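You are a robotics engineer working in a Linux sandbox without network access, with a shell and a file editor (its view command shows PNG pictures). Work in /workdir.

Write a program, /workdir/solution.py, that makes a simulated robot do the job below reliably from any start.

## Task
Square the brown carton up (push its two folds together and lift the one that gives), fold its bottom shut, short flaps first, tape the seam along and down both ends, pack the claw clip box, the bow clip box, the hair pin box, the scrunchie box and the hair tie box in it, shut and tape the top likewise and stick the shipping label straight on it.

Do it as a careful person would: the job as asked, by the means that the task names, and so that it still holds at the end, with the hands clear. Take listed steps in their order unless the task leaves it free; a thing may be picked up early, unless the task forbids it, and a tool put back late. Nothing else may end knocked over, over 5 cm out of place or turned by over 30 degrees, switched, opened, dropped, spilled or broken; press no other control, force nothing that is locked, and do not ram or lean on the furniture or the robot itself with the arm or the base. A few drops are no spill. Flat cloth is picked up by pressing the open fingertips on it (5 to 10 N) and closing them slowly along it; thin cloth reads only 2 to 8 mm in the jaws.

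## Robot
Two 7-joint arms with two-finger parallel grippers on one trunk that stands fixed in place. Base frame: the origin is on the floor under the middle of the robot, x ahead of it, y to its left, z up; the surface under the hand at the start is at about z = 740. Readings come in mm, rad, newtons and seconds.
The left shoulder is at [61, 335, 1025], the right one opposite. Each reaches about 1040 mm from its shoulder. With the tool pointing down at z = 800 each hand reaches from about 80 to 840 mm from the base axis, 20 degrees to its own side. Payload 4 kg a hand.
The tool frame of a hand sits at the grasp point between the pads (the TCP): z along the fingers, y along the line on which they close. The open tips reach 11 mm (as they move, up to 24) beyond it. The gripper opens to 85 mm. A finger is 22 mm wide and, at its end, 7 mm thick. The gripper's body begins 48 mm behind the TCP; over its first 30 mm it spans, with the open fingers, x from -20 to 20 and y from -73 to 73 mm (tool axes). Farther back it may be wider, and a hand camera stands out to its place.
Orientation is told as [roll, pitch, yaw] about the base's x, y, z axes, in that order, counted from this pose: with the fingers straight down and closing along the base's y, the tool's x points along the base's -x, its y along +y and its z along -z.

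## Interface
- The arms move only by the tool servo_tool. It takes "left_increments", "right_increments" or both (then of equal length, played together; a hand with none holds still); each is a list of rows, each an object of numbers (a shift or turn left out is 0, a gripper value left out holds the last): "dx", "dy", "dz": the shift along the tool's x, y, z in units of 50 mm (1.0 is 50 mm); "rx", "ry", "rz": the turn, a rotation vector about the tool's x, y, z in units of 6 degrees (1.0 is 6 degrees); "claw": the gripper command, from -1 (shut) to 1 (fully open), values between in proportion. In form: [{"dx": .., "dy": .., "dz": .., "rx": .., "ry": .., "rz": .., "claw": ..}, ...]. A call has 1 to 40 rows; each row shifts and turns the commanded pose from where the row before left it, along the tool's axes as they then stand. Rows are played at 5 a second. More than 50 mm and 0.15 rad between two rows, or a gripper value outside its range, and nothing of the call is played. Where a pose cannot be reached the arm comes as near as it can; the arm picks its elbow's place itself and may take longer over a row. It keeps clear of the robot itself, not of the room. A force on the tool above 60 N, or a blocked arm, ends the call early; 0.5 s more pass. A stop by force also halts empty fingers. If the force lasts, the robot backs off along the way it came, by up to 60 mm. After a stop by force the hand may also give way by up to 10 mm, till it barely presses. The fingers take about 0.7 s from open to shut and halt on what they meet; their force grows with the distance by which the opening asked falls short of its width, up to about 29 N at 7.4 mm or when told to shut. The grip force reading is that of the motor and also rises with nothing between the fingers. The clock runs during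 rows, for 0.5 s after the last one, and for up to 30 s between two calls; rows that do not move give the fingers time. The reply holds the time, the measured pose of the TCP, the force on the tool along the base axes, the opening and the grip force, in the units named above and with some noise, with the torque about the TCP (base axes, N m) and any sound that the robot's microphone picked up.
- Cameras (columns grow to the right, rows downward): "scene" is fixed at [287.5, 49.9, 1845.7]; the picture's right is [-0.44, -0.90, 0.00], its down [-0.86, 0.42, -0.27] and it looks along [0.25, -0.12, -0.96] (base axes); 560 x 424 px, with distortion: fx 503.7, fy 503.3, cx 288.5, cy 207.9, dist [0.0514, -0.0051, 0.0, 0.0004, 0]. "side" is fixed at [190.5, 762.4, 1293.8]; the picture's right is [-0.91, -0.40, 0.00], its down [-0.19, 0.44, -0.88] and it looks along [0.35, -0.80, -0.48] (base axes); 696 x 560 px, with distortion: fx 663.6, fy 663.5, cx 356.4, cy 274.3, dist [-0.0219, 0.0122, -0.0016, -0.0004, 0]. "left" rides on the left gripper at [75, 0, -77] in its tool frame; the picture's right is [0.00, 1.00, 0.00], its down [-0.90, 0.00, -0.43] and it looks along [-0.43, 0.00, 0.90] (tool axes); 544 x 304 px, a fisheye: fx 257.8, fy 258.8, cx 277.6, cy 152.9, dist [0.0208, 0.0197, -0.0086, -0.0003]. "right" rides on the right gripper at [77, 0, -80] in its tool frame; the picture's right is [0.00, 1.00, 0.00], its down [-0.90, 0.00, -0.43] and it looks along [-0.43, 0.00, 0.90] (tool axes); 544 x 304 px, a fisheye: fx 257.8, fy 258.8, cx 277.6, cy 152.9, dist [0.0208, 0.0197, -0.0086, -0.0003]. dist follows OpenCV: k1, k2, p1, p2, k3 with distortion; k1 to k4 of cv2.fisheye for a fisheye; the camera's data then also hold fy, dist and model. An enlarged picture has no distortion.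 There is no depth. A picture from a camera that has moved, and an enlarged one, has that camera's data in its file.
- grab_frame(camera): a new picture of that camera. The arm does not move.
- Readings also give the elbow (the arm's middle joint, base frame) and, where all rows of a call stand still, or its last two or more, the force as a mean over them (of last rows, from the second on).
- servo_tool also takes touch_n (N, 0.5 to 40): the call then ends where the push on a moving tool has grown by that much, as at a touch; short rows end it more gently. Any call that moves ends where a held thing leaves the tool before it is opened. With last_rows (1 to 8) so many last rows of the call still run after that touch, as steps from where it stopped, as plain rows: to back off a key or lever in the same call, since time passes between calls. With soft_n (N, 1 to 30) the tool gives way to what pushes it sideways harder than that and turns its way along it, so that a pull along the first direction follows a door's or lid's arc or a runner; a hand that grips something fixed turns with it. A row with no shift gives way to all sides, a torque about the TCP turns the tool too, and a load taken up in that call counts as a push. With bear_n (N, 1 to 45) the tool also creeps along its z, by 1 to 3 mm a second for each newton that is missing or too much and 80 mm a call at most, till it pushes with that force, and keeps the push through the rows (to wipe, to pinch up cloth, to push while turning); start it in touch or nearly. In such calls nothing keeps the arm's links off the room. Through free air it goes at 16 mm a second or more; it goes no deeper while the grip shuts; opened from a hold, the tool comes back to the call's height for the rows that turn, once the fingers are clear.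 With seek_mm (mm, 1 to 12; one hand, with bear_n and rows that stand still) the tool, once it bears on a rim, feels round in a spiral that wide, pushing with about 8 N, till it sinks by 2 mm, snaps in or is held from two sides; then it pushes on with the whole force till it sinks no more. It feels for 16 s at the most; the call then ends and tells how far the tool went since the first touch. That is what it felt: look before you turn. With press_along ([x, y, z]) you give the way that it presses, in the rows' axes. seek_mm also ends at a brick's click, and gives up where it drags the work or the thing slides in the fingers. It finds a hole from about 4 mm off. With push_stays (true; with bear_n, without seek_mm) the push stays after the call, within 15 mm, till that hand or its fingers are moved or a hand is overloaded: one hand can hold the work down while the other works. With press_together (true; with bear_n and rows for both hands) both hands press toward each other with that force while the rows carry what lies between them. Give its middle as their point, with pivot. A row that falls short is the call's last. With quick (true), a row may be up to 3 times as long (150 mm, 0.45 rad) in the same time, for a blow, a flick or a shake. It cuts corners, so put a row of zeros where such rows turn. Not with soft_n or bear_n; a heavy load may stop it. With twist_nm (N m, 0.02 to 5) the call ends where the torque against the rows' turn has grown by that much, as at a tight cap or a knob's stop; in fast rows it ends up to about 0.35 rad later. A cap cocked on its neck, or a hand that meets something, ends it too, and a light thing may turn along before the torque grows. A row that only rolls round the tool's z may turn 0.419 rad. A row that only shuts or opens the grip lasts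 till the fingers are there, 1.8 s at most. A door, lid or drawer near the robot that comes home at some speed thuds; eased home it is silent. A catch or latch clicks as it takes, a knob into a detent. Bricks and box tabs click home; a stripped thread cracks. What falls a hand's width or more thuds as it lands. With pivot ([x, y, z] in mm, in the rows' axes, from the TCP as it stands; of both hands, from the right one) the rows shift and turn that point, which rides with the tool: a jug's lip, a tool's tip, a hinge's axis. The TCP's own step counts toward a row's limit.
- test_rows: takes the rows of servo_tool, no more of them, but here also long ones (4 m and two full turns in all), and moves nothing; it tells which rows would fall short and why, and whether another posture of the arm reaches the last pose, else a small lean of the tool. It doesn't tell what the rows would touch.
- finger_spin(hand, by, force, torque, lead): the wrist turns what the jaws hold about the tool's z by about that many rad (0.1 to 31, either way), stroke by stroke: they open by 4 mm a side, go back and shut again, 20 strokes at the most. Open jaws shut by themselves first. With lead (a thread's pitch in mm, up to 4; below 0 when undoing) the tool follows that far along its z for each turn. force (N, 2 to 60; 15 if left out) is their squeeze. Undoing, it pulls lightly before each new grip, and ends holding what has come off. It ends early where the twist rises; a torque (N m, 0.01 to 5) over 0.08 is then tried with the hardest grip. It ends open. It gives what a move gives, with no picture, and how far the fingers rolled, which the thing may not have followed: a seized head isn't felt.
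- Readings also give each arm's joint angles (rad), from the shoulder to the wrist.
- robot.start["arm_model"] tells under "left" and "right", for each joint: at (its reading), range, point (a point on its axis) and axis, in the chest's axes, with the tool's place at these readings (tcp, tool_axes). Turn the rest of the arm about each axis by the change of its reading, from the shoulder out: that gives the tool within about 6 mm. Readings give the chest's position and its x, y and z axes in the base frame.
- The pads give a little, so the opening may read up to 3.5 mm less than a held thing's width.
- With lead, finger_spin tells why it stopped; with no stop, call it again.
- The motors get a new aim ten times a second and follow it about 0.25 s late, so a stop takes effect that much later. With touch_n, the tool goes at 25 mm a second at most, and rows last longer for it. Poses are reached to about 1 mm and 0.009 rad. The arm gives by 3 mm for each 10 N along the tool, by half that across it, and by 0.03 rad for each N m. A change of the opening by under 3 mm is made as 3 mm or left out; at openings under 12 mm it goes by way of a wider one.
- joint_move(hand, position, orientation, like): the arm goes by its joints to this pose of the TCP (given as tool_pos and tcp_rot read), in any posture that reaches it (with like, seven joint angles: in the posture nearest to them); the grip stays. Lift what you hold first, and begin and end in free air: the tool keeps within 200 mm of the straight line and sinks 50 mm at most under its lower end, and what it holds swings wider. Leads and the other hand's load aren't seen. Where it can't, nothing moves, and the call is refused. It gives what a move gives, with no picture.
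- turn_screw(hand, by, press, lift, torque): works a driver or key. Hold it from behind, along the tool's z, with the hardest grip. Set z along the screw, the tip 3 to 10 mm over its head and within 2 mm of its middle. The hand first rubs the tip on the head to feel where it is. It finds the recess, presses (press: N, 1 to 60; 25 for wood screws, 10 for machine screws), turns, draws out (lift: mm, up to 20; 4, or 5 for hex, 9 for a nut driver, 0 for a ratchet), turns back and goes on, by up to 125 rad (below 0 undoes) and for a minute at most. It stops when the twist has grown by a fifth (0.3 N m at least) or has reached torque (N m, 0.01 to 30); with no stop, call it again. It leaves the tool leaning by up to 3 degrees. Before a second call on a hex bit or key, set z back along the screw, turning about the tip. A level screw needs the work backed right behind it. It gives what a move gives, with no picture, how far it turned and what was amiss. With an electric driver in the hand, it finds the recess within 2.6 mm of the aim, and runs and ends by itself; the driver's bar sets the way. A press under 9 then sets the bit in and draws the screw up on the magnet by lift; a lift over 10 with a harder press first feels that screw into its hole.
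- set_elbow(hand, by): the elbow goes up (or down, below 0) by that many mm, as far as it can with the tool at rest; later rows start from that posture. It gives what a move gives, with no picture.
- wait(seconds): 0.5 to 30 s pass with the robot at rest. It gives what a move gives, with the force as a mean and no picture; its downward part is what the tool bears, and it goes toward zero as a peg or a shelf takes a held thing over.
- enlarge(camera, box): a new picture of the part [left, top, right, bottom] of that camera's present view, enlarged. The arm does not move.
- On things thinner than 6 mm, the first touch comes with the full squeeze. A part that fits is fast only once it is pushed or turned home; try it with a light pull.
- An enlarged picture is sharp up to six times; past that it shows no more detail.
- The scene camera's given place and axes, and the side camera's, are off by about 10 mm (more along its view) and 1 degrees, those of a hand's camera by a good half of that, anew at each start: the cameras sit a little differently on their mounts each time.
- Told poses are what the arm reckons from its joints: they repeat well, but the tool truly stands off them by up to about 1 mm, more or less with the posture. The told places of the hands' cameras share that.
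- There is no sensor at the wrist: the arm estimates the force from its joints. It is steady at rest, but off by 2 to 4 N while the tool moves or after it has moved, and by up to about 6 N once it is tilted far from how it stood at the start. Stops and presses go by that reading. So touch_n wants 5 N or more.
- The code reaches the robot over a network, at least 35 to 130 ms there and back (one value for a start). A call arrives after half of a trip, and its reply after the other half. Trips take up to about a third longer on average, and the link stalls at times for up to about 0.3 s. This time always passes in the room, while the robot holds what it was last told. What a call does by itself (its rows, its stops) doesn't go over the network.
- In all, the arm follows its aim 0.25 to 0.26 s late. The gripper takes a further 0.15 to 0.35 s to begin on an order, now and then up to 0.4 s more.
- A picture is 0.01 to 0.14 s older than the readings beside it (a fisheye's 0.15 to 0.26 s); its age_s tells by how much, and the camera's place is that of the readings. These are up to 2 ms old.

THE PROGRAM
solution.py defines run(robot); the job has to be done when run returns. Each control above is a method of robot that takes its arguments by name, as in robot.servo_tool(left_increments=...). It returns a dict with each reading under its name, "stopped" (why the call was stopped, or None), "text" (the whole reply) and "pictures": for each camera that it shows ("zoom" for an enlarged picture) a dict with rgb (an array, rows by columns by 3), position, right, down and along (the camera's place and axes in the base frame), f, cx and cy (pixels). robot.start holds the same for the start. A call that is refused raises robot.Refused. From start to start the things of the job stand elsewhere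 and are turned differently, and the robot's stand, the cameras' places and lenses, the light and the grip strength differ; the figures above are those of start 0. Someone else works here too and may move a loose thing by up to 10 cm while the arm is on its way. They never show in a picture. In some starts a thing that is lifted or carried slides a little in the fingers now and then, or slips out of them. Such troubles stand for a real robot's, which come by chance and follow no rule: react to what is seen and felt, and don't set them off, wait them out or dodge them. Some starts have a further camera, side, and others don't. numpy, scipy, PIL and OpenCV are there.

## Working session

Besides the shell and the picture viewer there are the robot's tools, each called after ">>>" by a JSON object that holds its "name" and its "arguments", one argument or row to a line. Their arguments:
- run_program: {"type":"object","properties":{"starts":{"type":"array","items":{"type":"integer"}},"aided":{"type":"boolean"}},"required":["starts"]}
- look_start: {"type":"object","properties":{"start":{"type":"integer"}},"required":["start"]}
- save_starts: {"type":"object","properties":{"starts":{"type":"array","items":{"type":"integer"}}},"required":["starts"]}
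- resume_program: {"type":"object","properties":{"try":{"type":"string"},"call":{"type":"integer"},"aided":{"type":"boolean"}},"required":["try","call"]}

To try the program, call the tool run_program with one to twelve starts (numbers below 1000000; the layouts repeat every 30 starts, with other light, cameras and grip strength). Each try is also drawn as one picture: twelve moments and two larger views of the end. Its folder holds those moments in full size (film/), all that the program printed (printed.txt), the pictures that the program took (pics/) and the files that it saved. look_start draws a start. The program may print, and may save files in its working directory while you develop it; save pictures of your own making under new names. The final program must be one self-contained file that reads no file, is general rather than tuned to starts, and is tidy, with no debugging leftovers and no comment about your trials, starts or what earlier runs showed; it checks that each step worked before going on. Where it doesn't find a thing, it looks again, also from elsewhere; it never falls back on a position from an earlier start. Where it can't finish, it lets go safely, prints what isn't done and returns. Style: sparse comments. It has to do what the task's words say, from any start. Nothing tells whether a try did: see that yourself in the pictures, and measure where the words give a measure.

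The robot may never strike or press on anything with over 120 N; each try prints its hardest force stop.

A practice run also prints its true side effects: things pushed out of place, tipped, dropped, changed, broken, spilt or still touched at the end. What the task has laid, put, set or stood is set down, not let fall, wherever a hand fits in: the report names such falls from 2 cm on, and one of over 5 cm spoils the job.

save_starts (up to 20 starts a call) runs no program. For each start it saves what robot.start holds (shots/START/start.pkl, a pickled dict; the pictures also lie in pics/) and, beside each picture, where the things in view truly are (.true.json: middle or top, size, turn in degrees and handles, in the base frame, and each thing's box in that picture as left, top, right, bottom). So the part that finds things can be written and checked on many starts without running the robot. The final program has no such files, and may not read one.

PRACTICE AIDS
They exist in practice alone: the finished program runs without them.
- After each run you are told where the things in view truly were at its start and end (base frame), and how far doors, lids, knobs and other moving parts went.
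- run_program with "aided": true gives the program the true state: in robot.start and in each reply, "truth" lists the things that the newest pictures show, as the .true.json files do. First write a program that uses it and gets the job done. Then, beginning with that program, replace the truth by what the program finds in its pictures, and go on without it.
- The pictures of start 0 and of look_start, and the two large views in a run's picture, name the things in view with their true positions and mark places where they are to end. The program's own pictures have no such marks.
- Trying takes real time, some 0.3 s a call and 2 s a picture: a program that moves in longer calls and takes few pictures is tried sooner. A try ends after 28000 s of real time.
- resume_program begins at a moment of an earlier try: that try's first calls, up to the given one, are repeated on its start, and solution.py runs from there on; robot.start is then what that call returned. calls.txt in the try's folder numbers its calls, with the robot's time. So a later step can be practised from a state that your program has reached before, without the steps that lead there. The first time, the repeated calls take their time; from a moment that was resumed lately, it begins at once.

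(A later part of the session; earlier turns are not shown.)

>>> {"name": "run_program", "arguments": {
  "starts": [61,62,64,67],
  "aided": true
}}

```text
start 61: the program ran to its end; ended at 473 s after 245 calls; force stops 0; side effects: none; picture: runs/056_start61/film.png
truly, at the start (base frame, mm): brown carton middle [383.0, -13.0, 742.0], turned -76.0 degrees; claw clip box middle [395.0, -437.0, 761.0], turned 43.0 degrees; brown carton inside top [345.0, -22.0, 818.0], turned -76.0 degrees; bow clip box middle [470.0, -375.0, 757.0], turned 38.0 degrees; hair pin box middle [436.0, -491.0, 754.0], turned 39.0 degrees; scrunchie box middle [543.0, -449.0, 761.0], turned 45.0 degrees; hair tie box middle [480.0, -538.0, 758.0], turned 42.0 degrees; shipping label middle [467.0, 376.0, 815.0], turned -100.0 degrees; white order tray middle [474.0, -456.0, 747.0], turned 41.0 degrees; brown carton left wall middle [376.0, 16.0, 748.0], turned to 2.0 degrees (shut 90.0, open 0.0); brown carton left bottom flap middle [298.0, -3.0, 748.0], turned to 0.0 degrees (shut 90.0, open 0.0); brown carton front bottom flap middle [302.0, -33.0, 742.0], turned to 0.0 degrees (shut 90.0, open 0.0); brown carton left top flap middle [454.0, 35.0, 748.0], turned to 0.0 degrees (shut 90.0, open 0.0); brown carton front top flap middle [464.0, 7.0, 742.0], turned to 0.0 degrees (shut 90.0, open 0.0); brown carton back wall middle [419.0, -159.0, 751.0], turned to 178.0 degrees (shut 90.0, open 0.0); brown carton back bottom flap middle [337.0, -179.0, 751.0], turned to 0.0 degrees (shut 90.0, open 0.0)
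truly, at the end (base frame, mm): brown carton middle [334.0, -103.0, 861.0], turned -134.0 degrees; claw clip box middle [395.0, -437.0, 761.0], turned 43.0 degrees; brown carton inside top [389.0, -156.0, 901.0], turned -134.0 degrees; bow clip box middle [470.0, -375.0, 757.0], turned 38.0 degrees; hair pin box middle [436.0, -491.0, 754.0], turned 39.0 degrees; scrunchie box middle [543.0, -449.0, 761.0], turned 45.0 degrees; hair tie box middle [480.0, -538.0, 758.0], turned 42.0 degrees; shipping label middle [467.0, 376.0, 815.0], turned -100.0 degrees; brown carton back bottom flap middle [418.0, -192.0, 930.0], turned to 53.3 degrees (shut 90.0, open 0.0); brown carton right bottom flap middle [340.0, -208.0, 903.0], turned to 91.0 degrees (shut 90.0, open 0.0); brown carton back wall middle [440.0, -213.0, 861.0], turned to 92.3 degrees (shut 90.0, open 0.0); brown carton right wall middle [313.0, -235.0, 861.0], turned to 87.7 degrees (shut 90.0, open 0.0); brown carton front bottom flap middle [356.0, -124.0, 930.0], turned to 53.3 degrees (shut 90.0, open 0.0); label feeder middle [501.0, 371.0, 793.0], turned -100.0 degrees; brown carton left bottom flap middle [434.0, -108.0, 902.0], turned to 92.2 degrees (shut 90.0, open 0.0); white order tray middle [474.0, -456.0, 747.0], turned 41.0 degrees
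truly, parts that move: brown carton left wall turns from 90 (shut) to 0 (open) degrees: 2 at the start, 2 to 90.2 on the way, 87.7 at the end; brown carton left bottom flap turns from 90 (shut) to 0 (open) degrees: 0 at the start, 0 to 152.2 on the way, 92.2 at the end; brown carton front bottom flap turns from 90 (shut) to 0 (open) degrees: 0 at the start, 0 to 90.4 on the way, 53.3 at the end; brown carton left top flap turns from 90 (shut) to 0 (open) degrees: 0 at the start, 0 to 0 on the way, -0 at the end; brown carton front top flap turns from 90 (shut) to 0 (open) degrees: 0 at the start, 0 to 1.4 on the way, 1.4 at the end; brown carton back wall turns from 90 (shut) to 0 (open) degrees: 178 at the start, 47.5 to 178 on the way, 92.3 at the end; brown carton back bottom flap turns from 90 (shut) to 0 (open) degrees: 0 at the start, 0 to 90.4 on the way, 53.3 at the end; brown carton back top flap turns from 90 (shut) to 0 (open) degrees: 0 at the start, 0 to 0.4 on the way, 0.2 at the end
Not done: tape the bottom, stand it upright, spread the top flaps, pack the claw clip box, pack the bow clip box, pack the hair pin box, pack the scrunchie box, pack the hair tie box, fold the short top flaps, fold the long top flaps, tape the top, stick the label on, clear the hands
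RESULT 564 s real

start 62: the program ran to its end; ended at 252 s after 123 calls; force stops 0; side effects: none; picture: runs/056_start62/film.png
truly, at the start (base frame, mm): brown carton middle [441.0, -56.0, 742.0], turned -131.0 degrees; claw clip box middle [390.0, -412.0, 761.0], turned 58.0 degrees; brown carton inside top [411.0, -30.0, 818.0], turned -131.0 degrees; bow clip box middle [447.0, -331.0, 757.0], turned 53.0 degrees; hair pin box middle [445.0, -453.0, 754.0], turned 54.0 degrees; scrunchie box middle [536.0, -384.0, 761.0], turned 60.0 degrees; hair tie box middle [499.0, -487.0, 758.0], turned 57.0 degrees; shipping label middle [471.0, 407.0, 815.0], turned -112.0 degrees; white order tray middle [472.0, -408.0, 747.0], turned 56.0 degrees; carton leaflet middle [692.0, -15.0, 873.0], turned -87.0 degrees; brown carton back top flap middle [408.0, -224.0, 751.0], turned to 0.0 degrees (shut 90.0, open 0.0); brown carton left wall middle [461.0, -33.0, 748.0], turned to 2.0 degrees (shut 90.0, open 0.0); brown carton left top flap middle [522.0, -85.0, 748.0], turned to 0.0 degrees (shut 90.0, open 0.0); brown carton left bottom flap middle [400.0, 19.0, 748.0], turned to 0.0 degrees (shut 90.0, open 0.0); brown carton front top flap middle [505.0, -110.0, 742.0], turned to 0.0 degrees (shut 90.0, open 0.0); brown carton front bottom flap middle [378.0, -1.0, 742.0], turned to 0.0 degrees (shut 90.0, open 0.0)
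truly, at the end (base frame, mm): brown carton middle [467.0, -102.0, 742.0], turned -154.0 degrees; claw clip box middle [390.0, -412.0, 761.0], turned 58.0 degrees; brown carton inside top [450.0, -67.0, 818.0], turned -154.0 degrees; bow clip box middle [447.0, -331.0, 757.0], turned 53.0 degrees; hair pin box middle [445.0, -453.0, 754.0], turned 54.0 degrees; scrunchie box middle [536.0, -384.0, 761.0], turned 60.0 degrees; hair tie box middle [499.0, -487.0, 758.0], turned 57.0 degrees; shipping label middle [471.0, 407.0, 815.0], turned -112.0 degrees; carton leaflet middle [700.0, -13.0, 873.0], turned -87.0 degrees; brown carton left wall middle [496.0, -89.0, 759.0], turned to 10.2 degrees (shut 90.0, open 0.0); brown carton left bottom flap middle [460.0, -17.0, 759.0], turned to -0.0 degrees (shut 90.0, open 0.0); brown carton left top flap middle [531.0, -160.0, 759.0], turned to 0.4 degrees (shut 90.0, open 0.0); brown carton front bottom flap middle [430.0, -27.0, 742.0], turned to 0.0 degrees (shut 90.0, open 0.0); brown carton front top flap middle [504.0, -178.0, 742.0], turned to 0.2 degrees (shut 90.0, open 0.0); brown carton back wall middle [335.0, -167.0, 772.0], turned to 169.8 degrees (shut 90.0, open 0.0); brown carton back bottom flap middle [298.0, -92.0, 771.0], turned to 1.1 degrees (shut 90.0, open 0.0)
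truly, parts that move: brown carton back top flap turns from 90 (shut) to 0 (open) degrees: 0 at the start, 0 to 0 on the way, -0 at the end; brown carton left wall turns from 90 (shut) to 0 (open) degrees: 2 at the start, 2 to 48.5 on the way, 10.2 at the end; brown carton left top flap turns from 90 (shut) to 0 (open) degrees: 0 at the start, -0.1 to 1.1 on the way, 0.4 at the end; brown carton left bottom flap turns from 90 (shut) to 0 (open) degrees: 0 at the start, 0 to 0 on the way, -0 at the end; brown carton front top flap turns from 90 (shut) to 0 (open) degrees: 0 at the start, 0 to 0.3 on the way, 0.2 at the end; brown carton front bottom flap turns from 90 (shut) to 0 (open) degrees: 0 at the start, 0 to 0 on the way, 0 at the end; brown carton back wall turns from 90 (shut) to 0 (open) degrees: 178 at the start, 131.6 to 178 on the way, 169.8 at the end; brown carton back bottom flap turns from 90 (shut) to 0 (open) degrees: 0 at the start, 0 to 1.1 on the way, 1.1 at the end
Not done: square the carton up, turn it bottom up, fold the short bottom flaps, fold the long bottom flaps, tape the bottom, stand it upright, spread the top flaps, pack the claw clip box, pack the bow clip box, pack the hair pin box, pack the scrunchie box, pack the hair tie box, fold the short top flaps, fold the long top flaps, tape the top, stick the label on, clear the hands
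RESULT 297 s real

start 64: the program crashed; ended at 61 s after 39 calls; force stops 0; side effects: none; picture: runs/056_start64/film.png
truly, at the start (base frame, mm): brown carton middle [532.0, 1.0, 742.0], turned -103.0 degrees; claw clip box middle [652.0, -396.0, 761.0], turned -5.0 degrees; brown carton inside top [493.0, 10.0, 818.0], turned -103.0 degrees; bow clip box middle [749.0, -410.0, 757.0], turned -10.0 degrees; hair pin box middle [639.0, -463.0, 754.0], turned -9.0 degrees; scrunchie box middle [742.0, -514.0, 761.0], turned -3.0 degrees; hair tie box middle [633.0, -527.0, 758.0], turned -6.0 degrees; shipping label middle [600.0, 380.0, 815.0], turned -110.0 degrees; brown carton left bottom flap middle [460.0, 48.0, 748.0], turned to 0.0 degrees (shut 90.0, open 0.0); brown carton front bottom flap middle [450.0, 19.0, 742.0], turned to 0.0 degrees (shut 90.0, open 0.0); brown carton back bottom flap middle [417.0, -127.0, 751.0], turned to 0.0 degrees (shut 90.0, open 0.0); brown carton left wall middle [538.0, 30.0, 748.0], turned to 2.0 degrees (shut 90.0, open 0.0); brown carton right bottom flap middle [414.0, -157.0, 744.0], turned to -0.0 degrees (shut 90.0, open 0.0); brown carton back wall middle [499.0, -145.0, 751.0], turned to 178.0 degrees (shut 90.0, open 0.0); blue tape gun middle [533.0, 207.0, 769.0], turned 0.0 degrees; brown carton left top flap middle [616.0, 13.0, 748.0], turned to 0.0 degrees (shut 90.0, open 0.0)
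truly, at the end (base frame, mm): brown carton middle [532.0, 1.0, 742.0], turned -103.0 degrees; claw clip box middle [652.0, -396.0, 761.0], turned -5.0 degrees; brown carton inside top [493.0, 10.0, 818.0], turned -103.0 degrees; bow clip box middle [749.0, -410.0, 757.0], turned -10.0 degrees; hair pin box middle [639.0, -463.0, 754.0], turned -9.0 degrees; scrunchie box middle [742.0, -514.0, 761.0], turned -3.0 degrees; hair tie box middle [633.0, -527.0, 758.0], turned -6.0 degrees; shipping label middle [600.0, 380.0, 815.0], turned -110.0 degrees; brown carton right bottom flap middle [414.0, -157.0, 744.0], turned to -0.0 degrees (shut 90.0, open 0.0); brown carton back bottom flap middle [417.0, -127.0, 751.0], turned to 0.0 degrees (shut 90.0, open 0.0); brown carton back wall middle [499.0, -145.0, 751.0], turned to 178.0 degrees (shut 90.0, open 0.0); brown carton back top flap middle [581.0, -163.0, 751.0], turned to 0.0 degrees (shut 90.0, open 0.0); blue tape gun middle [533.0, 207.0, 769.0], turned 0.0 degrees; brown carton front bottom flap middle [450.0, 19.0, 742.0], turned to 0.0 degrees (shut 90.0, open 0.0); label feeder middle [632.0, 368.0, 793.0], turned -110.0 degrees; brown carton left bottom flap middle [460.0, 48.0, 748.0], turned to 0.0 degrees (shut 90.0, open 0.0)
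truly, parts that move: brown carton left bottom flap turns from 90 (shut) to 0 (open) degrees: 0 at the start, 0 to 0 on the way, 0 at the end; brown carton front bottom flap turns from 90 (shut) to 0 (open) degrees: 0 at the start, 0 to 0 on the way, 0 at the end; brown carton back bottom flap turns from 90 (shut) to 0 (open) degrees: 0 at the start, 0 to 0 on the way, 0 at the end; brown carton left wall turns from 90 (shut) to 0 (open) degrees: 2 at the start, 2 to 2 on the way, 2 at the end; brown carton right bottom flap turns from 90 (shut) to 0 (open) degrees: -0 at the start, -0 to -0 on the way, -0 at the end; brown carton back wall turns from 90 (shut) to 0 (open) degrees: 178 at the start, 178 to 178 on the way, 178 at the end; brown carton left top flap turns from 90 (shut) to 0 (open) degrees: 0 at the start, 0 to 0 on the way, 0 at the end; brown carton front top flap turns from 90 (shut) to 0 (open) degrees: 0 at the start, 0 to 0 on the way, 0 at the end
Traceback (most recent call last):
  File "solution.py", line 1212, in run
    try: b.work(); print('RESULT %.0f s real' % (time.time()-t0))
         ~~~~~~^^
  File "solution.py", line 1158, in work
    self.attempt(*steps[0][1:])
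    ~~~~~~~~~~~~^^^^^^^^^^^^^^^
  File "solution.py", line 1209, in dev_attempt
    return attempt(step, *a, **k)
  File "solution.py", line 730, in attempt
    return step(*args)
  File "solution.py", line 672, in survey
    t = self.tr('white order tray'); self.room.put('tray', V(*t['centre']), t['yaw'], (215, 205, 38))
  File "solution.py", line 663, in tr
    return TRUTH[name]
           ~~~~~^^^^^^
KeyError: 'white order tray'

start 67: the program ran to its end; ended at 1208 s after 611 calls; force stops 1, the hardest at 72 N; side effects: ct gun is still touched; picture: runs/056_start67/film.png
truly, at the start (base frame, mm): brown carton middle [469.0, 49.0, 742.0], turned -96.0 degrees; claw clip box middle [562.0, -418.0, 761.0], turned -171.0 degrees; brown carton inside top [430.0, 54.0, 818.0], turned -96.0 degrees; bow clip box middle [464.0, -428.0, 757.0], turned -176.0 degrees; hair pin box middle [557.0, -350.0, 754.0], turned -175.0 degrees; scrunchie box middle [446.0, -326.0, 761.0], turned -169.0 degrees; hair tie box middle [548.0, -287.0, 758.0], turned -172.0 degrees; shipping label middle [531.0, 478.0, 815.0], turned -97.0 degrees; brown carton left top flap middle [552.0, 70.0, 748.0], turned to 0.0 degrees (shut 90.0, open 0.0); brown carton left wall middle [472.0, 79.0, 748.0], turned to 2.0 degrees (shut 90.0, open 0.0); brown carton front top flap middle [552.0, 40.0, 742.0], turned to 0.0 degrees (shut 90.0, open 0.0); white order tray middle [506.0, -358.0, 747.0], turned -173.0 degrees; brown carton left bottom flap middle [393.0, 88.0, 748.0], turned to 0.0 degrees (shut 90.0, open 0.0); brown carton front bottom flap middle [386.0, 59.0, 742.0], turned to 0.0 degrees (shut 90.0, open 0.0); brown carton back wall middle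 [452.0, -100.0, 751.0], turned to 178.0 degrees (shut 90.0, open 0.0); brown carton back top flap middle [535.0, -109.0, 751.0], turned to 0.0 degrees (shut 90.0, open 0.0)
truly, at the end (base frame, mm): brown carton middle [543.0, -57.0, 787.0], turned -137.0 degrees; bow clip box middle [507.0, -21.0, 790.0], turned -47.0 degrees; hair tie box middle [490.0, -4.0, 817.0], turned -47.0 degrees; shipping label middle [531.0, 478.0, 815.0], turned -97.0 degrees; blue tape gun middle [432.0, 222.0, 771.0], turned 36.0 degrees; brown carton front top flap middle [522.0, -35.0, 856.0], turned to 53.0 degrees (shut 90.0, open 0.0); brown carton back top flap middle [454.0, 28.0, 856.0], turned to 53.1 degrees (shut 90.0, open 0.0); brown carton left wall middle [566.0, 70.0, 787.0], turned to 87.6 degrees (shut 90.0, open 0.0); brown carton back wall middle [434.0, 51.0, 787.0], turned to 92.4 degrees (shut 90.0, open 0.0); brown carton left top flap middle [539.0, 43.0, 828.0], turned to 91.3 degrees (shut 90.0, open 0.0); brown carton right top flap middle [437.0, -49.0, 828.0], turned to 92.5 degrees (shut 90.0, open 0.0); brown carton back bottom flap middle [460.0, 23.0, 742.0], turned to 90.0 degrees (shut 90.0, open 0.0); brown carton right wall middle [410.0, -76.0, 787.0], turned to 87.6 degrees (shut 90.0, open 0.0); brown carton right bottom flap middle [437.0, -49.0, 745.0], turned to 89.7 degrees (shut 90.0, open 0.0); label feeder middle [565.0, 474.0, 793.0], turned -97.0 degrees; carton leaflet middle [799.0, 125.0, 873.0], turned -91.0 degrees
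truly, parts that move: brown carton left top flap turns from 90 (shut) to 0 (open) degrees: 0 at the start, 0 to 150.7 on the way, 91.3 at the end; brown carton left wall turns from 90 (shut) to 0 (open) degrees: 2 at the start, 2 to 90.8 on the way, 87.6 at the end; brown carton front top flap turns from 90 (shut) to 0 (open) degrees: 0 at the start, -57.7 to 89.9 on the way, 53 at the end; brown carton left bottom flap turns from 90 (shut) to 0 (open) degrees: 0 at the start, 0 to 149.7 on the way, 89.7 at the end; brown carton front bottom flap turns from 90 (shut) to 0 (open) degrees: 0 at the start, 0 to 90.3 on the way, 90 at the end; brown carton back wall turns from 90 (shut) to 0 (open) degrees: 178 at the start, 47.6 to 178 on the way, 92.4 at the end; brown carton back top flap turns from 90 (shut) to 0 (open) degrees: 0 at the start, -58.1 to 90 on the way, 53.1 at the end; brown carton back bottom flap turns from 90 (shut) to 0 (open) degrees: 0 at the start, 0 to 90.4 on the way, 90 at the end
Not done: tape the top, stick the label on, clear the hands
RESULT 1613 s real
```

```bash
cd /workdir; wc -l src/*.py; for d in runs/056_start*; do echo == $d; tail -n 25 $d/log.txt | cut -c1-260; done
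```

```text
    1 src/arms7.py
  135 src/base0.py
   43 src/calib0.py
   37 src/cam.py
  382 src/core.py
  304 src/core_old.py
   40 src/dev.py
   48 src/dev2.py
   17 src/explain.py
   56 src/eyes.py
  139 src/geo.py
  443 src/job.py
   38 src/kin0.py
    5 src/layouts.py
   69 src/mv0.py
   68 src/mv1.py
   64 src/see_truth.py
 1889 total
== runs/056_start61
    carton off [-1.  2.  0.] 1.0
turn_carton t=234 l[0,-1,-1] r[0,0,2] bw=92 lw=88 rw=88 | c[308,-150,861] y-89 t90
    carton off [ 0. -1.  0.] 1.0
turn_carton t=274 l[0,-2,1] r[0,0,1] bw=90 lw=90 rbf=2 rw=90 | c[331,-96,861] y-135 t90
#3 fold the short bottom flaps t=274
    carton off [0. 0. 0.] 0.0
fold_short_flaps t=309 l[-1,1,-1] r[-1,0,-1] bw=90 lbf=92 lw=90 rbf=91 rw=90 | c[330,-97,861] y-135 t90
#4 fold the long bottom flaps t=309
    carton off [-1. -1.  0.] 0.0
fold_long_flaps t=344 l[-1,-1,0] r[1,1,-1] bbf=52 bw=92 fbf=49 ftf=1 lbf=92 lw=88 rbf=91 rw=88 | c[334,-103,861] y-134 t90
#5 tape the bottom t=344
    carton off [ 5. -4.  0.] 1.0
hold_seam t=367 l[0,0,0] r[0,-1,11] bbf=90 bw=92 fbf=90 lbf=92 lw=88 rbf=91 rw=88 | c[334,-103,861] y-134 t90
take_gun t=374 l[0,-2,-1] r[0,0,11] bbf=90 bw=92 fbf=90 lbf=92 lw=88 rbf=91 rw=88 | c[334,-103,861] y-134 t90
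tape_seam: the left arm has no clear way
    carton off [0. 0. 0.] 0.0
hold_seam t=407 l[0,-1,0] r[0,-4,20] bbf=90 bw=92 fbf=90 lbf=92 lw=88 rbf=91 rw=88 | c[334,-103,861] y-134 t90
take_gun t=415 l[2,-1,-1] r[0,-4,20] bbf=90 bw=92 fbf=90 lbf=92 lw=88 rbf=91 rw=88 | c[334,-103,861] y-134 t90
tape_seam: the left arm has no clear way
    carton off [0. 0. 0.] 0.0
hold_seam t=447 l[0,0,-1] r[-3,-5,27] bbf=90 bw=92 fbf=90 lbf=92 lw=88 rbf=91 rw=88 | c[334,-103,861] y-134 t90
take_gun t=455 l[0,-1,0] r[-3,-4,27] bbf=90 bw=92 fbf=90 lbf=92 lw=88 rbf=91 rw=88 | c[334,-103,861] y-134 t90
tape_seam: the left arm has no clear way
Not done: tape the bottom, stand it upright, spread the top flaps, pack the claw clip box, pack the bow clip box, pack the hair pin box, pack the scrunchie box, pack the hair tie box, fold the short top flaps, fold the long top flaps, tape the top, stick the l
RESULT 564 s real
== runs/056_start62
#0 find the things t=0
#1 square the carton up t=53
    STOP stopped in row 1 (right hand): the arm was blocked (upper arm on something outsi t=75 [0.2, 1.0, -0.4] [-0.3, 1.4, 1.1]
push_folds t=75 l[0,1,0] r[0,1,1] bw=178 lw=2 | c[441,-56,742] y-131 t0
square_up: stopped in row 1 (right hand): the arm was blocked (upper arm on something outside); the commanded pose is now the measured one
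    stage right margin 9
push_folds t=130 l[0,2,0] r[-1,1,-1] bw=149 ltf=1 lw=31 rw=31 | c[441,-52,742] y-131 t0
set_creases t=201 l[2,2,-1] r[-1,0,0] bbf=1 bw=170 lw=10 | c[467,-102,742] y-154 t0
push_folds t=214 l[1,2,0] r[0,1,1] bbf=1 bw=170 lw=10 | c[467,-102,742] y-154 t0
square_up: the left arm has no clear way
    stage left margin 0
push_folds t=247 l[-1,2,-1] r[-1,1,1] bw=170 lw=10 | c[467,-102,742] y-154 t0
square_up: the right arm has no clear way
Not done: square the carton up, turn it bottom up, fold the short bottom flaps, fold the long bottom flaps, tape the bottom, stand it upright, spread the top flaps, pack the claw clip box, pack the bow clip box, pack the hair pin box, pack the scrunchie box, p
RESULT 297 s real
== runs/056_start64
#0 find the things t=0
== runs/056_start67
#11 pack the scrunchie box t=980
    carton off [0. 0. 0.] 0.0
pack t=1016 l[0,1,2] r[0,2,-1] bbf=90 btf=-30 bw=92 ftf=-30 lw=88 rtf=1 rw=88 | c[540,-60,787] y-137 t90
  carton 0 0 z748 ['claw c -1 -29 z761 t0', 'bow cl -1 -25 z791 t0', 'hair p -3 41 z757 t0', 'scrunc -2 47 z784 t0']
#12 pack the hair tie box t=1016
    carton off [0. 0. 0.] 0.0
pack t=1048 l[0,0,2] r[-1,0,-1] btf=-30 bw=92 fbf=90 ftf=-30 lw=88 rtf=1 rw=88 | c[540,-60,787] y-137 t90
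  carton 0 0 z748 ['claw c -1 -29 z761 t0', 'bow cl -1 -25 z791 t0', 'hair p -3 41 z757 t0', 'scrunc -2 47 z784 t0', 'hair t -1 -0 z818 t0']
#13 fold the short top flaps t=1048
    carton off [0. 0. 0.] 0.0
fold_short_flaps t=1092 l[1,0,2] r[0,1,-2] btf=-30 bw=92 fbf=90 ftf=-30 lbf=90 ltf=91 lw=88 rbf=90 rtf=93 rw=88 | c[544,-58,787] y-137 t90
#14 fold the long top flaps t=1092
    carton off [0. 0. 0.] 0.0
fold_long_flaps t=1131 l[0,0,2] r[-1,2,0] bbf=90 btf=49 bw=92 fbf=90 ftf=49 ltf=91 lw=88 rbf=90 rtf=92 rw=88 | c[543,-57,787] y-137 t90
#15 tape the top t=1131
    carton off [0. 0. 0.] 0.0
hold_seam t=1152 l[0,-1,2] r[0,0,10] bbf=90 btf=90 bw=92 fbf=90 ftf=89 lbf=90 ltf=91 lw=88 rbf=90 rtf=92 | c[543,-57,787] y-137 t90
take_gun t=1174 l[-1,3,-4] r[0,1,9] bbf=90 btf=90 bw=92 fbf=90 ftf=90 lbf=90 ltf=91 lw=88 rtf=92 | c[543,-57,787] y-137 t90
    grip slant 20 -> 21.1 [-181.3   30.     3.9] 21.9 28.1
run_tape t=1185 l[0,10,-4] r[0,1,8] bbf=90 btf=90 bw=92 fbf=90 ftf=88 lbf=90 ltf=91 lw=88 rtf=92 | c[543,-57,787] y-137 t90
tape_seam: the left arm has no clear way
    STOP stopped in row 19 (left hand): the force on the tool passed its limit at 72 N (t t=1208 [-1.1, 0.1, 6.7] [-1.0, 0.6, -0.2]
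put_gun_back t=1208 l[-1,0,7] r[-1,1,0] bbf=90 btf=53 bw=92 fbf=90 ftf=53 lbf=90 ltf=91 lw=88 rtf=92 | c[543,-57,787] y-137 t90
Not done: tape the top, stick the label on, clear the hands
RESULT 1613 s real
```

```bash
cd /workdir; cat src/job.py
```

```text
class Job(Eyes):
    def attempt(self, step, *args, times=3):
        for left in reversed(range(times)):
            try:
                return step(*args)
            except Failed as trouble:
                print(f'{step.__name__}: {trouble}')
                self.let_go()
                if not left:
                    raise

    def let_go(self):
        for h in HANDS:
            if h == 'left' and self.gun_taken:
                self.withdraw_gun()
                continue
            p, R = self.aim[h] = self.pose(h)
            if p[2] < 1000:
                self.grip(h, min(85, self.gap(h)+12))
                self.go(h, (p-40*R[:, 2]+10*Z, R), step=10)
                self.nudge(h, Z*max(0, 1000-self.aim[h][0][2]), step=25)
        if self.gun_taken:
            self.put_gun_back()
        for h in HANDS:
            self.park(h, 85)

    # Squaring up

    def make_room(self):
        """Slides the flat carton until a finger fits beside each fold."""
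        for _ in range(4):
            fold, u = self.see_flat()
            v = across(u)
            outline = np.array([a*u+b*v for a in np.linspace(0, FLAT, 13) for b in np.linspace(-118, 118, 9)])
            fingers = np.array([a*u+b*v for a in (-23, FLAT+23) for b in (-11, 0, 11)])

            def room(points, d):
                return self.room.distance(fold+d+points+5*Z, ('table', 'carton')).min()

            if room(fingers, 0) > 2:
                return fold, u
            steps = np.arange(-80, 81, 4)
            moves = sorted((a*u+b*v for a in steps for b in steps), key=norm)
            move = first_good(moves, lambda d: min(room(fingers, d)-8, room(outline, d)-3), 0)
            press = [at_tip(fold+FLAT/2*u+z*Z, frame(-Z, v), 70) for z in (150, 20, 3.5)]
            self.park('left')
            self.stage('right', press+[shift(press[2], move)], 70)
            self.go('right', press[1])
            self.go('right', press[2], step=4)
            self.nudge('right', move, step=5)
            self.place = self.place+move
            self.nudge('right', 150*Z, step=25)
        raise Failed('no room beside the folds')

    def push_folds(self):
        fold, u = self.make_room()

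        def opening(stance, slide):
            angles = [*range(28, 50, 2), *range(50, 93, 3), *range(88, 46, -4)]
            slid = np.maximum.accumulate(np.interp(angles, (42, 80), (0, slide)))
            path = [at_folds(fold+s*u, u, stance, a, np.interp(a, (26, 50), (14, 2))) for a, s in zip(angles, slid)]
            away = [shift(path[-1][0], 5*Z-12*u), shift(path[-1][1], 40*u-8*Z)]
            return path+[away, lifted(away, 110)]

        def route(i, stance):
            return [pair[i] for pair in [at_folds(fold, u, stance, 0, -7, z) for z in (130, 0)]+opening(stance, slide)]

        def both_at(*how):
            return [at_folds(fold, u, stance, *how)[i] for i, stance in enumerate(stances)]

        def span():
            return norm(np.subtract(*[p+R[:, 2]*tip_reach(0) for p, R in map(self.pose, HANDS)]))

        slide = first_good(range(0, 111, 10), lambda s: self.hand_room([p[0] for p in opening((1, 0), s)[15:-2]]), 3)
        stances = [first_good(STANCES, lambda s: self.ease(h, route(i, s)), 15) for i, h in enumerate(HANDS)]
        pairs = list(zip(route(0, stances[0]), route(1, stances[1])))
        self.stage_both(pairs, 0)
        self.both(both_at(0, -7, 18))
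        if self.both(both_at(0, -7, 1.5), step=4, touch_n=12):
            raise Failed('a finger met something beside the fold')
        for height, press in ((-1.2, 26), (0, 30), (-2, 31)):
            self.both(both_at(0, -7, height), both_at(0, 9, height), both_at(6, 9, height), both_at(6, press, height), step=3)
            flat = span()
            self.both(*[both_at(a, np.interp(a, (14, 26), (press, 14)), height) for a in range(7, 27)])
            if span() < flat-4:
                break
            self.both(both_at(10, 9, height), both_at(0, 5, height), step=5)
        else:
            raise Failed('the folds do not give')
        self.opened = True
        self.both(*pairs[2:-2])
        self.both(pairs[-2], step=8)
        self.both(pairs[-1])
        self.place, self.axis = fold+(slide+105)*u, u

    def set_creases(self, angle):
        """Bends the walls past square and holds them there, since card springs back."""
        u, v = self.axis, across(self.axis)
        fold = self.place-105*u

        def holding(aside, gap, out):
            d = turn(Z, aside) @ v
            spot = self.place-out*v
            return [touching(spot+k, Z, lean(d, Z, 52), gap) for k in (170*Z-60*d, 35*Z-45*d, 12*Z, -1.5*Z)]

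        def pushing(stance):
            path = [at_right_wall(fold, u, a, stance) for a in (*np.arange(max(26, angle-14), 130, 4), 131)]
            return [shift(path[0], 15*u+120*Z), shift(path[0], 15*u)]+path

        way = first_good(((0, 70, 107), (20, 50, 103), (35, 40, 99)), lambda w: self.ease('left', holding(*w)), 15)
        stance = first_good(STANCES, lambda s: self.ease('right', pushing(s)), 15)
        hold, push = holding(*way), pushing(stance)
        self.stage('left', hold, way[1])
        self.go('left', *hold[1:3], step=25)
        self.go('left', hold[3], step=4)
        self.stage('right', push, 0)
        self.go('right', push[1], step=25)
        self.go('right', *push[2:])
        self.wait(20)
        self.go('right', *[at_right_wall(fold, u, a, stance) for a in range(128, 60, -5)])
        self.nudge('right', 20*u, step=8)
        self.go('left', hold[2], step=6)
        self.go('left', hold[1], hold[0])
        self.nudge('right', 130*Z)

    def square_up(self):
        for _ in range(6):
            angle = self.see_lying() if self.opened else 0
            if angle > 84:
                return
            if angle < 18:
                self.push_folds()
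            else:
                self.set_creases(angle)
        raise Failed('the carton does not stay square')

    # Turning

    def work_place(self):
        """A free spot and a heading for the seam at which the left hand can tape both its ends."""
        places = V(*[(x, y, a) for x in range(380, 641, 5) for y in range(-220, 121, 5) for a in (36, 40, 44)])
        x, y, angle = places.T
        spots, seams = np.c_[x, y, 0*x+TABLE], np.c_[np.cos(angle*DEG), np.sin(angle*DEG), 0*x]
        around = V(*[(x, y, 12) for x in np.linspace(-130, 130, 7) for y in np.linspace(-145, 145, 7) if np.hypot(x, y) < 165])
        cost = .3*np.abs(x-525)+.1*np.abs(y+60)+2*np.abs(angle-40)
        cost += 10*np.maximum(0, 8-self.room.distance(spots[:, None]+around, ('table', 'carton')).min(1))
        cost += 10*np.maximum(0, self.room.edge+145-x)
        cost += 3*np.maximum(0, 45-self.room.distance(spots+375*seams+150*Z, ('table', 'carton')))
        cost += np.maximum(0, 605-norm((spots-self.arm['left'].shoulder)[:, :2]))+np.maximum(0, self.room.wall+530-y)
        return spots[cost.argmin()], seams[cost.argmin()]

    def turn_carton(self, place, axis, roll):
        """Takes the carton between both hands by its end walls."""
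        start, end = (self.place, self.axis, self.roll), (place, axis, roll)
        if roll == self.roll:
            options = [(tilt, slope, 0) for slope in (60, 70, 45) for tilt in (15, -25, 0, 35)]
        else:
            options = [(tilt, slope, 180) for slope in (27, 35, 20, 45) for tilt in (45, 35, 57)]
        routes = [turning(start, end, h, *first_good(options, lambda o: self.ease(h, sum(turning(start, end, h, *o), []))))
                  for h in HANDS]
        come, carry, leave = [list(zip(*part)) for part in zip(*routes)]
        self.stage_both(come+carry+leave, 56)
        self.both(come[1])
        self.both(come[2], step=10)
        self.both(carry[0], step=3)
        self.both(*carry[1:-1], step=12)
        self.both(carry[-1], step=3)
        if roll != self.roll:
            self.long_flaps = self.short_flaps = 0
        self.place, self.axis, self.roll = end
        self.both(leave[0], step=3)
        self.both(leave[1], step=12)
        self.both(leave[2])
        self.see_carton()

    def turn_to(self, roll):
        spot, seam = self.work_place()
        while self.roll < roll:
            ready = abs(wrap(bearing(self.axis)+90)) < 18 and norm(self.place-spot) < 70
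            self.turn_carton(spot, -Y, self.roll+90*ready)
        if self.axis @ -seam < np.cos(5*DEG) or norm(self.place-spot) > 15:
            self.turn_carton(spot, -seam, roll)

    # Flaps

    def bend_flaps(self, paths, seconds):
        """Both hands bend two opposite flaps at once, so that the carton stays where it is, and crease them."""
        path = first_good(paths, lambda p: self.ease_both([lifted(p[0], 45)]+p[::5]), 15)
        self.stage_both([lifted(path[0], 45)]+path[::5], 0)
        self.both(path[0], step=12)
        stuck = self.both(*path[1:], touch_n=25)
        if not stuck:
            self.wait(seconds)
            self.both(*path[:len(path)//2:-2])
        self.both(lifted([self.aim[h] for h in HANDS], 90), step=15)
        if stuck:
            raise Failed('something is in the way of the flaps')

    def fold_short_flaps(self):
        """Creased this far, they spring back no higher than level."""
        self.see_carton()
        where = self.place, -self.axis, self.top()
        self.bend_flaps([[at_short_flaps(*where, a) for a in range(-18, 153, 5)]], 12)
        self.short_flaps = 90

    def fold_long_flaps(self):
        self.see_carton()
        where = self.place, -self.axis, self.top()
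        self.bend_flaps([[at_long_flaps(*where, a, slope) for a in range(round(self.long_flaps)-30, 96, 4)] for slope in (55, 62)], 6)
        self.long_flaps = 51

    def spread_long_flaps(self):
        """Makes room for the hand inside."""
        self.see_carton()
        where = self.place, -self.axis, self.top()
        self.bend_flaps([[in_long_flaps(*where, a) for a in range(-12, 61, 4)]], 2)
        self.long_flaps = -30

    def hold_seam(self):
        self.see_carton()
        where = self.place, -self.axis, self.top()
        seam = on_seam(*where)
        self.park('left')
        self.stage('right', [shift(seam, 110*Z), seam, beside_seam(*where)], 50)
        self.go('right', shift(seam, 60*Z))
        self.go('right', shift(seam, -7*Z), step=4)
        self.long_flaps = 90
        self.note_carton()

    # Taping

    def take_gun(self):
        roller, axes = self.see_gun()

        def route(slant):
            pick = holding_gun(roller, axes, gun_grip(slant))
            return [shift(pick, 160*Z), pick, shift(pick, 250*Z)]

        slant = first_good((20, 16, 12, 8, 4), lambda s: self.ease('left', route(s), ('gun',)), 15)
        above, pick, high = route(slant)
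        self.gun_rest, self.gun_high = pick, high
        onward = self.gun_way(gun_grip(slant))+taping(self.place, -self.axis, self.top(), gun_grip(slant+10), *TAPE_PASS)
        self.stage('left', [above, pick, high]+onward, 55, ('gun', 'carton'), True)
        self.go('left', shift(pick, 45*Z))
        if self.go('left', pick, step=8, touch_n=12):
            raise Failed('the hand met something on its way to the gun')
        self.grip('left', 0)
        if not 17 < self.gap('left') < 27:
            raise Failed('the handle is not between the fingers')
        self.gun_taken, self.in_hand = True, gun_grip(slant)
        self.nudge('left', 30*Z, step=5)
        self.go('left', high, step=20)

    def gun_way(self, grip):
        """From above the gun's place, wide of the right hand, to the seam's near end."""
        t = -self.axis
        return [(at_height(self.gun_rest[0]+50*X, 1140), hanging(heading(10), 0) @ grip[1]),
                (at_height(self.place-110*t+130*across(t), 1160), hanging(heading(30), 0) @ grip[1])]

    def withdraw_gun(self):
        p, R = self.aim['left'] = self.pose('left')
        roller = p-R @ self.in_hand[1].T @ self.in_hand[0]
        if roller[2] < self.top()+40 and norm((roller-self.place)[:2]) < 200:
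            if roller[2] < self.top()+5:
                self.nudge('left', 30*self.axis*np.sign((roller-self.place) @ self.axis), step=6)
            self.nudge('left', Z*(self.top()+60-roller[2]), step=12)

    def put_gun_back(self):
        way = self.gun_way(self.in_hand)
        down = [self.gun_high, self.gun_rest]
        self.stage('left', way[:1]+down, None, ('gun', 'table'))
        self.go('left', self.gun_high, step=25, angle=5)
        self.go('left', shift(self.gun_rest, 120*Z), step=20)
        self.go('left', shift(self.gun_rest, Z), step=6)
        self.grip('left', 50)
        self.gun_taken, self.arm['left'].load = False, np.zeros((0, 4))
        self.nudge('left', 40*Z, step=10)
        self.nudge('left', 150*Z)

    def run_tape(self):
        where = self.place, -self.axis, self.top()
        self.go('left', self.gun_way(self.in_hand)[0], step=25, angle=5)
        self.see_grip()
        self.go('left', self.gun_way(self.in_hand)[1], step=25, angle=5)

        def poses(*stretches):
            return taping(*where, self.in_hand, *stretches)

        self.stage('left', poses(*TAPE_PASS), None, ('carton', 'gun'), True)
        self.go('left', *poses(TAPE_START[1:]), step=15)
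        self.heard = ''
        self.go('left', *poses(TAPE_FIRST_END), step=3.5)
        if 'rip' not in self.heard:
            raise Failed('the tape did not take')
        aside = beside_seam(*where)
        self.nudge('right', 25*Z, step=6)
        self.go('right', shift(aside, 25*Z), step=10, gap=0)
        self.go('right', shift(aside, -8*Z), step=4)
        self.go('left', *poses(TAPE_TOP), step=5)
        self.go('left', *poses(TAPE_FAR_END), step=3)
        for tilt in range(50, 17, -4):
            self.go('left', *poses([(107+(62-tilt)*.15, -60, tilt)]), step=4, angle=2)
            if 'snap' in self.heard:
                break
        else:
            raise Failed('the tape was not cut')
        self.go('left', *poses([(150, -60, tilt)]), step=5)
        self.go('left', *poses(TAPE_LEAVE[1:]), step=20, angle=5)
        self.nudge('right', 30*Z, step=10)
        self.nudge('right', 90*Z+30*across(self.axis))

    def tape_seam(self):
        self.hold_seam()
        self.take_gun()
        self.run_tape()
        self.put_gun_back()
        self.see_carton()
        self.see_tape()

    # Packing

    def pack(self, name, aside, floor, lengthwise=False):
        """Sets a box down aside from the carton's middle, at the height floor."""
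        self.park('left')
        self.see_carton('right')
        middle, along = self.see_box(name)
        length, width, height = BOXES[name]
        span, hold = (length if lengthwise else width), min(height-8, 17)
        inward = -np.sign(aside)*across(-self.axis)
        outward = middle-at_height(self.arm['right'].shoulder, middle[2])
        tilt = turn(across(outward), -np.interp(norm(outward), (660, 740), (0, 9)))

        def route(x):
            R = tilt @ lean(-x, Z, 85)
            pick = at_tip(at_height(middle, TRAY_FLOOR+height-hold), R, span)
            slope = 90+np.arcsin(R[:, 2] @ x)/DEG
            rest = at_tip(at_height(self.place-abs(aside)*inward, floor+height-hold), lean(-inward, Z, slope), span)
            above = shift(pick, -90*R[:, 2])
            high = at_height(above[0]-unit(outward)*np.interp(norm(outward), (600, 740), (0, 70)), 970), R
            return [above, pick, above, high, (at_height(rest[0], 970), rest[1]), rest]

        x = across(along) if lengthwise else along
        _, pick, above, high, over, rest = path = self.choose('right', [route(x), route(-x)], ('carton', 'tray'))
        self.stage('right', path, span+11, ('carton', 'tray'))
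        self.go('right', shift(pick, -(hold+12)*pick[1][:, 2]))
        if self.go('right', pick, step=5, touch_n=12):
            raise Failed(f'the hand met something on its way to the {name}')
        self.grip('right', span-5)
        if abs(self.gap('right')-span+1) > 3:
            raise Failed(f'the {name} is not between the fingers')
        self.nudge('right', 30*Z, step=8)
        self.go('right', above, high, over, step=25)
        if abs(self.gap('right')-span+1) > 3:
            raise Failed(f'the {name} has left the fingers')
        self.go('right', rest, step=5, touch_n=12)
        self.grip('right', span+8)
        self.nudge('right', -25*rest[1][:, 2], step=6)
        self.go('right', over, step=20)

    # Labelling

    def stick_label(self):
        middle, along = self.see_label()

        def held(side, origin, axes):
            p, R = label_pinch(side)
            return origin+axes @ p, axes @ R

        def taking(side):
            pinch = held(side, middle, frame(Z, along))
            before = shift(pinch, -60*pinch[1][:, 2])
            return [shift(before, 130*Z), before, pinch, shift(pinch, 50*(Z-along)), shift(pinch, 200*Z-70*along)]

        def goal(t):
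            return at_height(self.place+39*across(t), self.top())

        def laying(side, t):
            axes = turn(across(t), 25) @ frame(Z, t)
            low = held(side, goal(t)+22*Z-33*t+33*axes[:, 0], axes)
            out = shift(low, -60*low[1][:, 2])
            return [shift(low, 130*Z), shift(low, 35*Z), low, out, shift(out, 110*Z)]

        def dab(a, z):
            return at_tip(goal(t)+a*t+z*Z, frame(-Z, t), 34)

        side = first_good((50, 65, 35, 80, 95), lambda s: self.ease('left', taking(s)), 15)
        if self.ease('left', laying(side, -self.axis)) < 15:
            self.turn_carton(self.place, -heading(side+10), 270)
        t = -self.axis
        take, lay = taking(side), laying(side, t)
        self.stage('left', take, 30)
        self.go('left', take[1])
        if self.go('left', take[2], step=8, touch_n=12):
            raise Failed('the hand met something on its way to the label')
        self.grip('left', 0)
        self.go('left', take[3], step=4)
        self.go('left', take[4], step=20)
        self.stage('left', lay)
        self.go('left', lay[1], step=15)
        self.go('left', lay[2], step=5)
        self.stage('right', [dab(38, 90), dab(38, 0), dab(-40, 0)], 34, alone=True)
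        self.go('right', dab(38, 15))
        self.go('right', dab(38, -4), step=4)
        self.go('right', dab(38, 5), dab(22, 5), dab(22, -4), step=4)
        self.grip('left', 14)
        self.go('left', lay[3], step=5)
        self.go('left', lay[4])
        self.park('left')
        for a, b in ((22, 5), (5, -12), (-12, -27), (-27, -40), (-40, 41)):
            self.go('right', dab(a, 12), dab(b, 12), dab(b, -4), step=4)
        self.go('right', dab(41, 90), step=20)

    def steps(self):
        return [('find the things', self.survey),
                ('square the carton up', self.square_up),
                ('turn it bottom up', self.turn_to, 90),
                ('fold the short bottom flaps', self.fold_short_flaps),
                ('fold the long bottom flaps', self.fold_long_flaps),
                ('tape the bottom', self.tape_seam),
                ('stand it upright', self.turn_to, 270),
                ('spread the top flaps', self.spread_long_flaps),
                *[('pack the '+name, self.pack, name, *place) for name, place in PACKING.items()],
                ('fold the short top flaps', self.fold_short_flaps),
                ('fold the long top flaps', self.fold_long_flaps),
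                ('tape the top', self.tape_seam),
                ('stick the label on', self.stick_label),
                ('clear the hands', self.let_go)]

    def work(self):
        steps = self.steps()
        while steps:
            try:
                self.attempt(*steps[0][1:])
            except Failed:
                print('Not done:', ', '.join(step[0] for step in steps))
                return
            steps.pop(0)


def run(robot):
    Job(robot).work()
```

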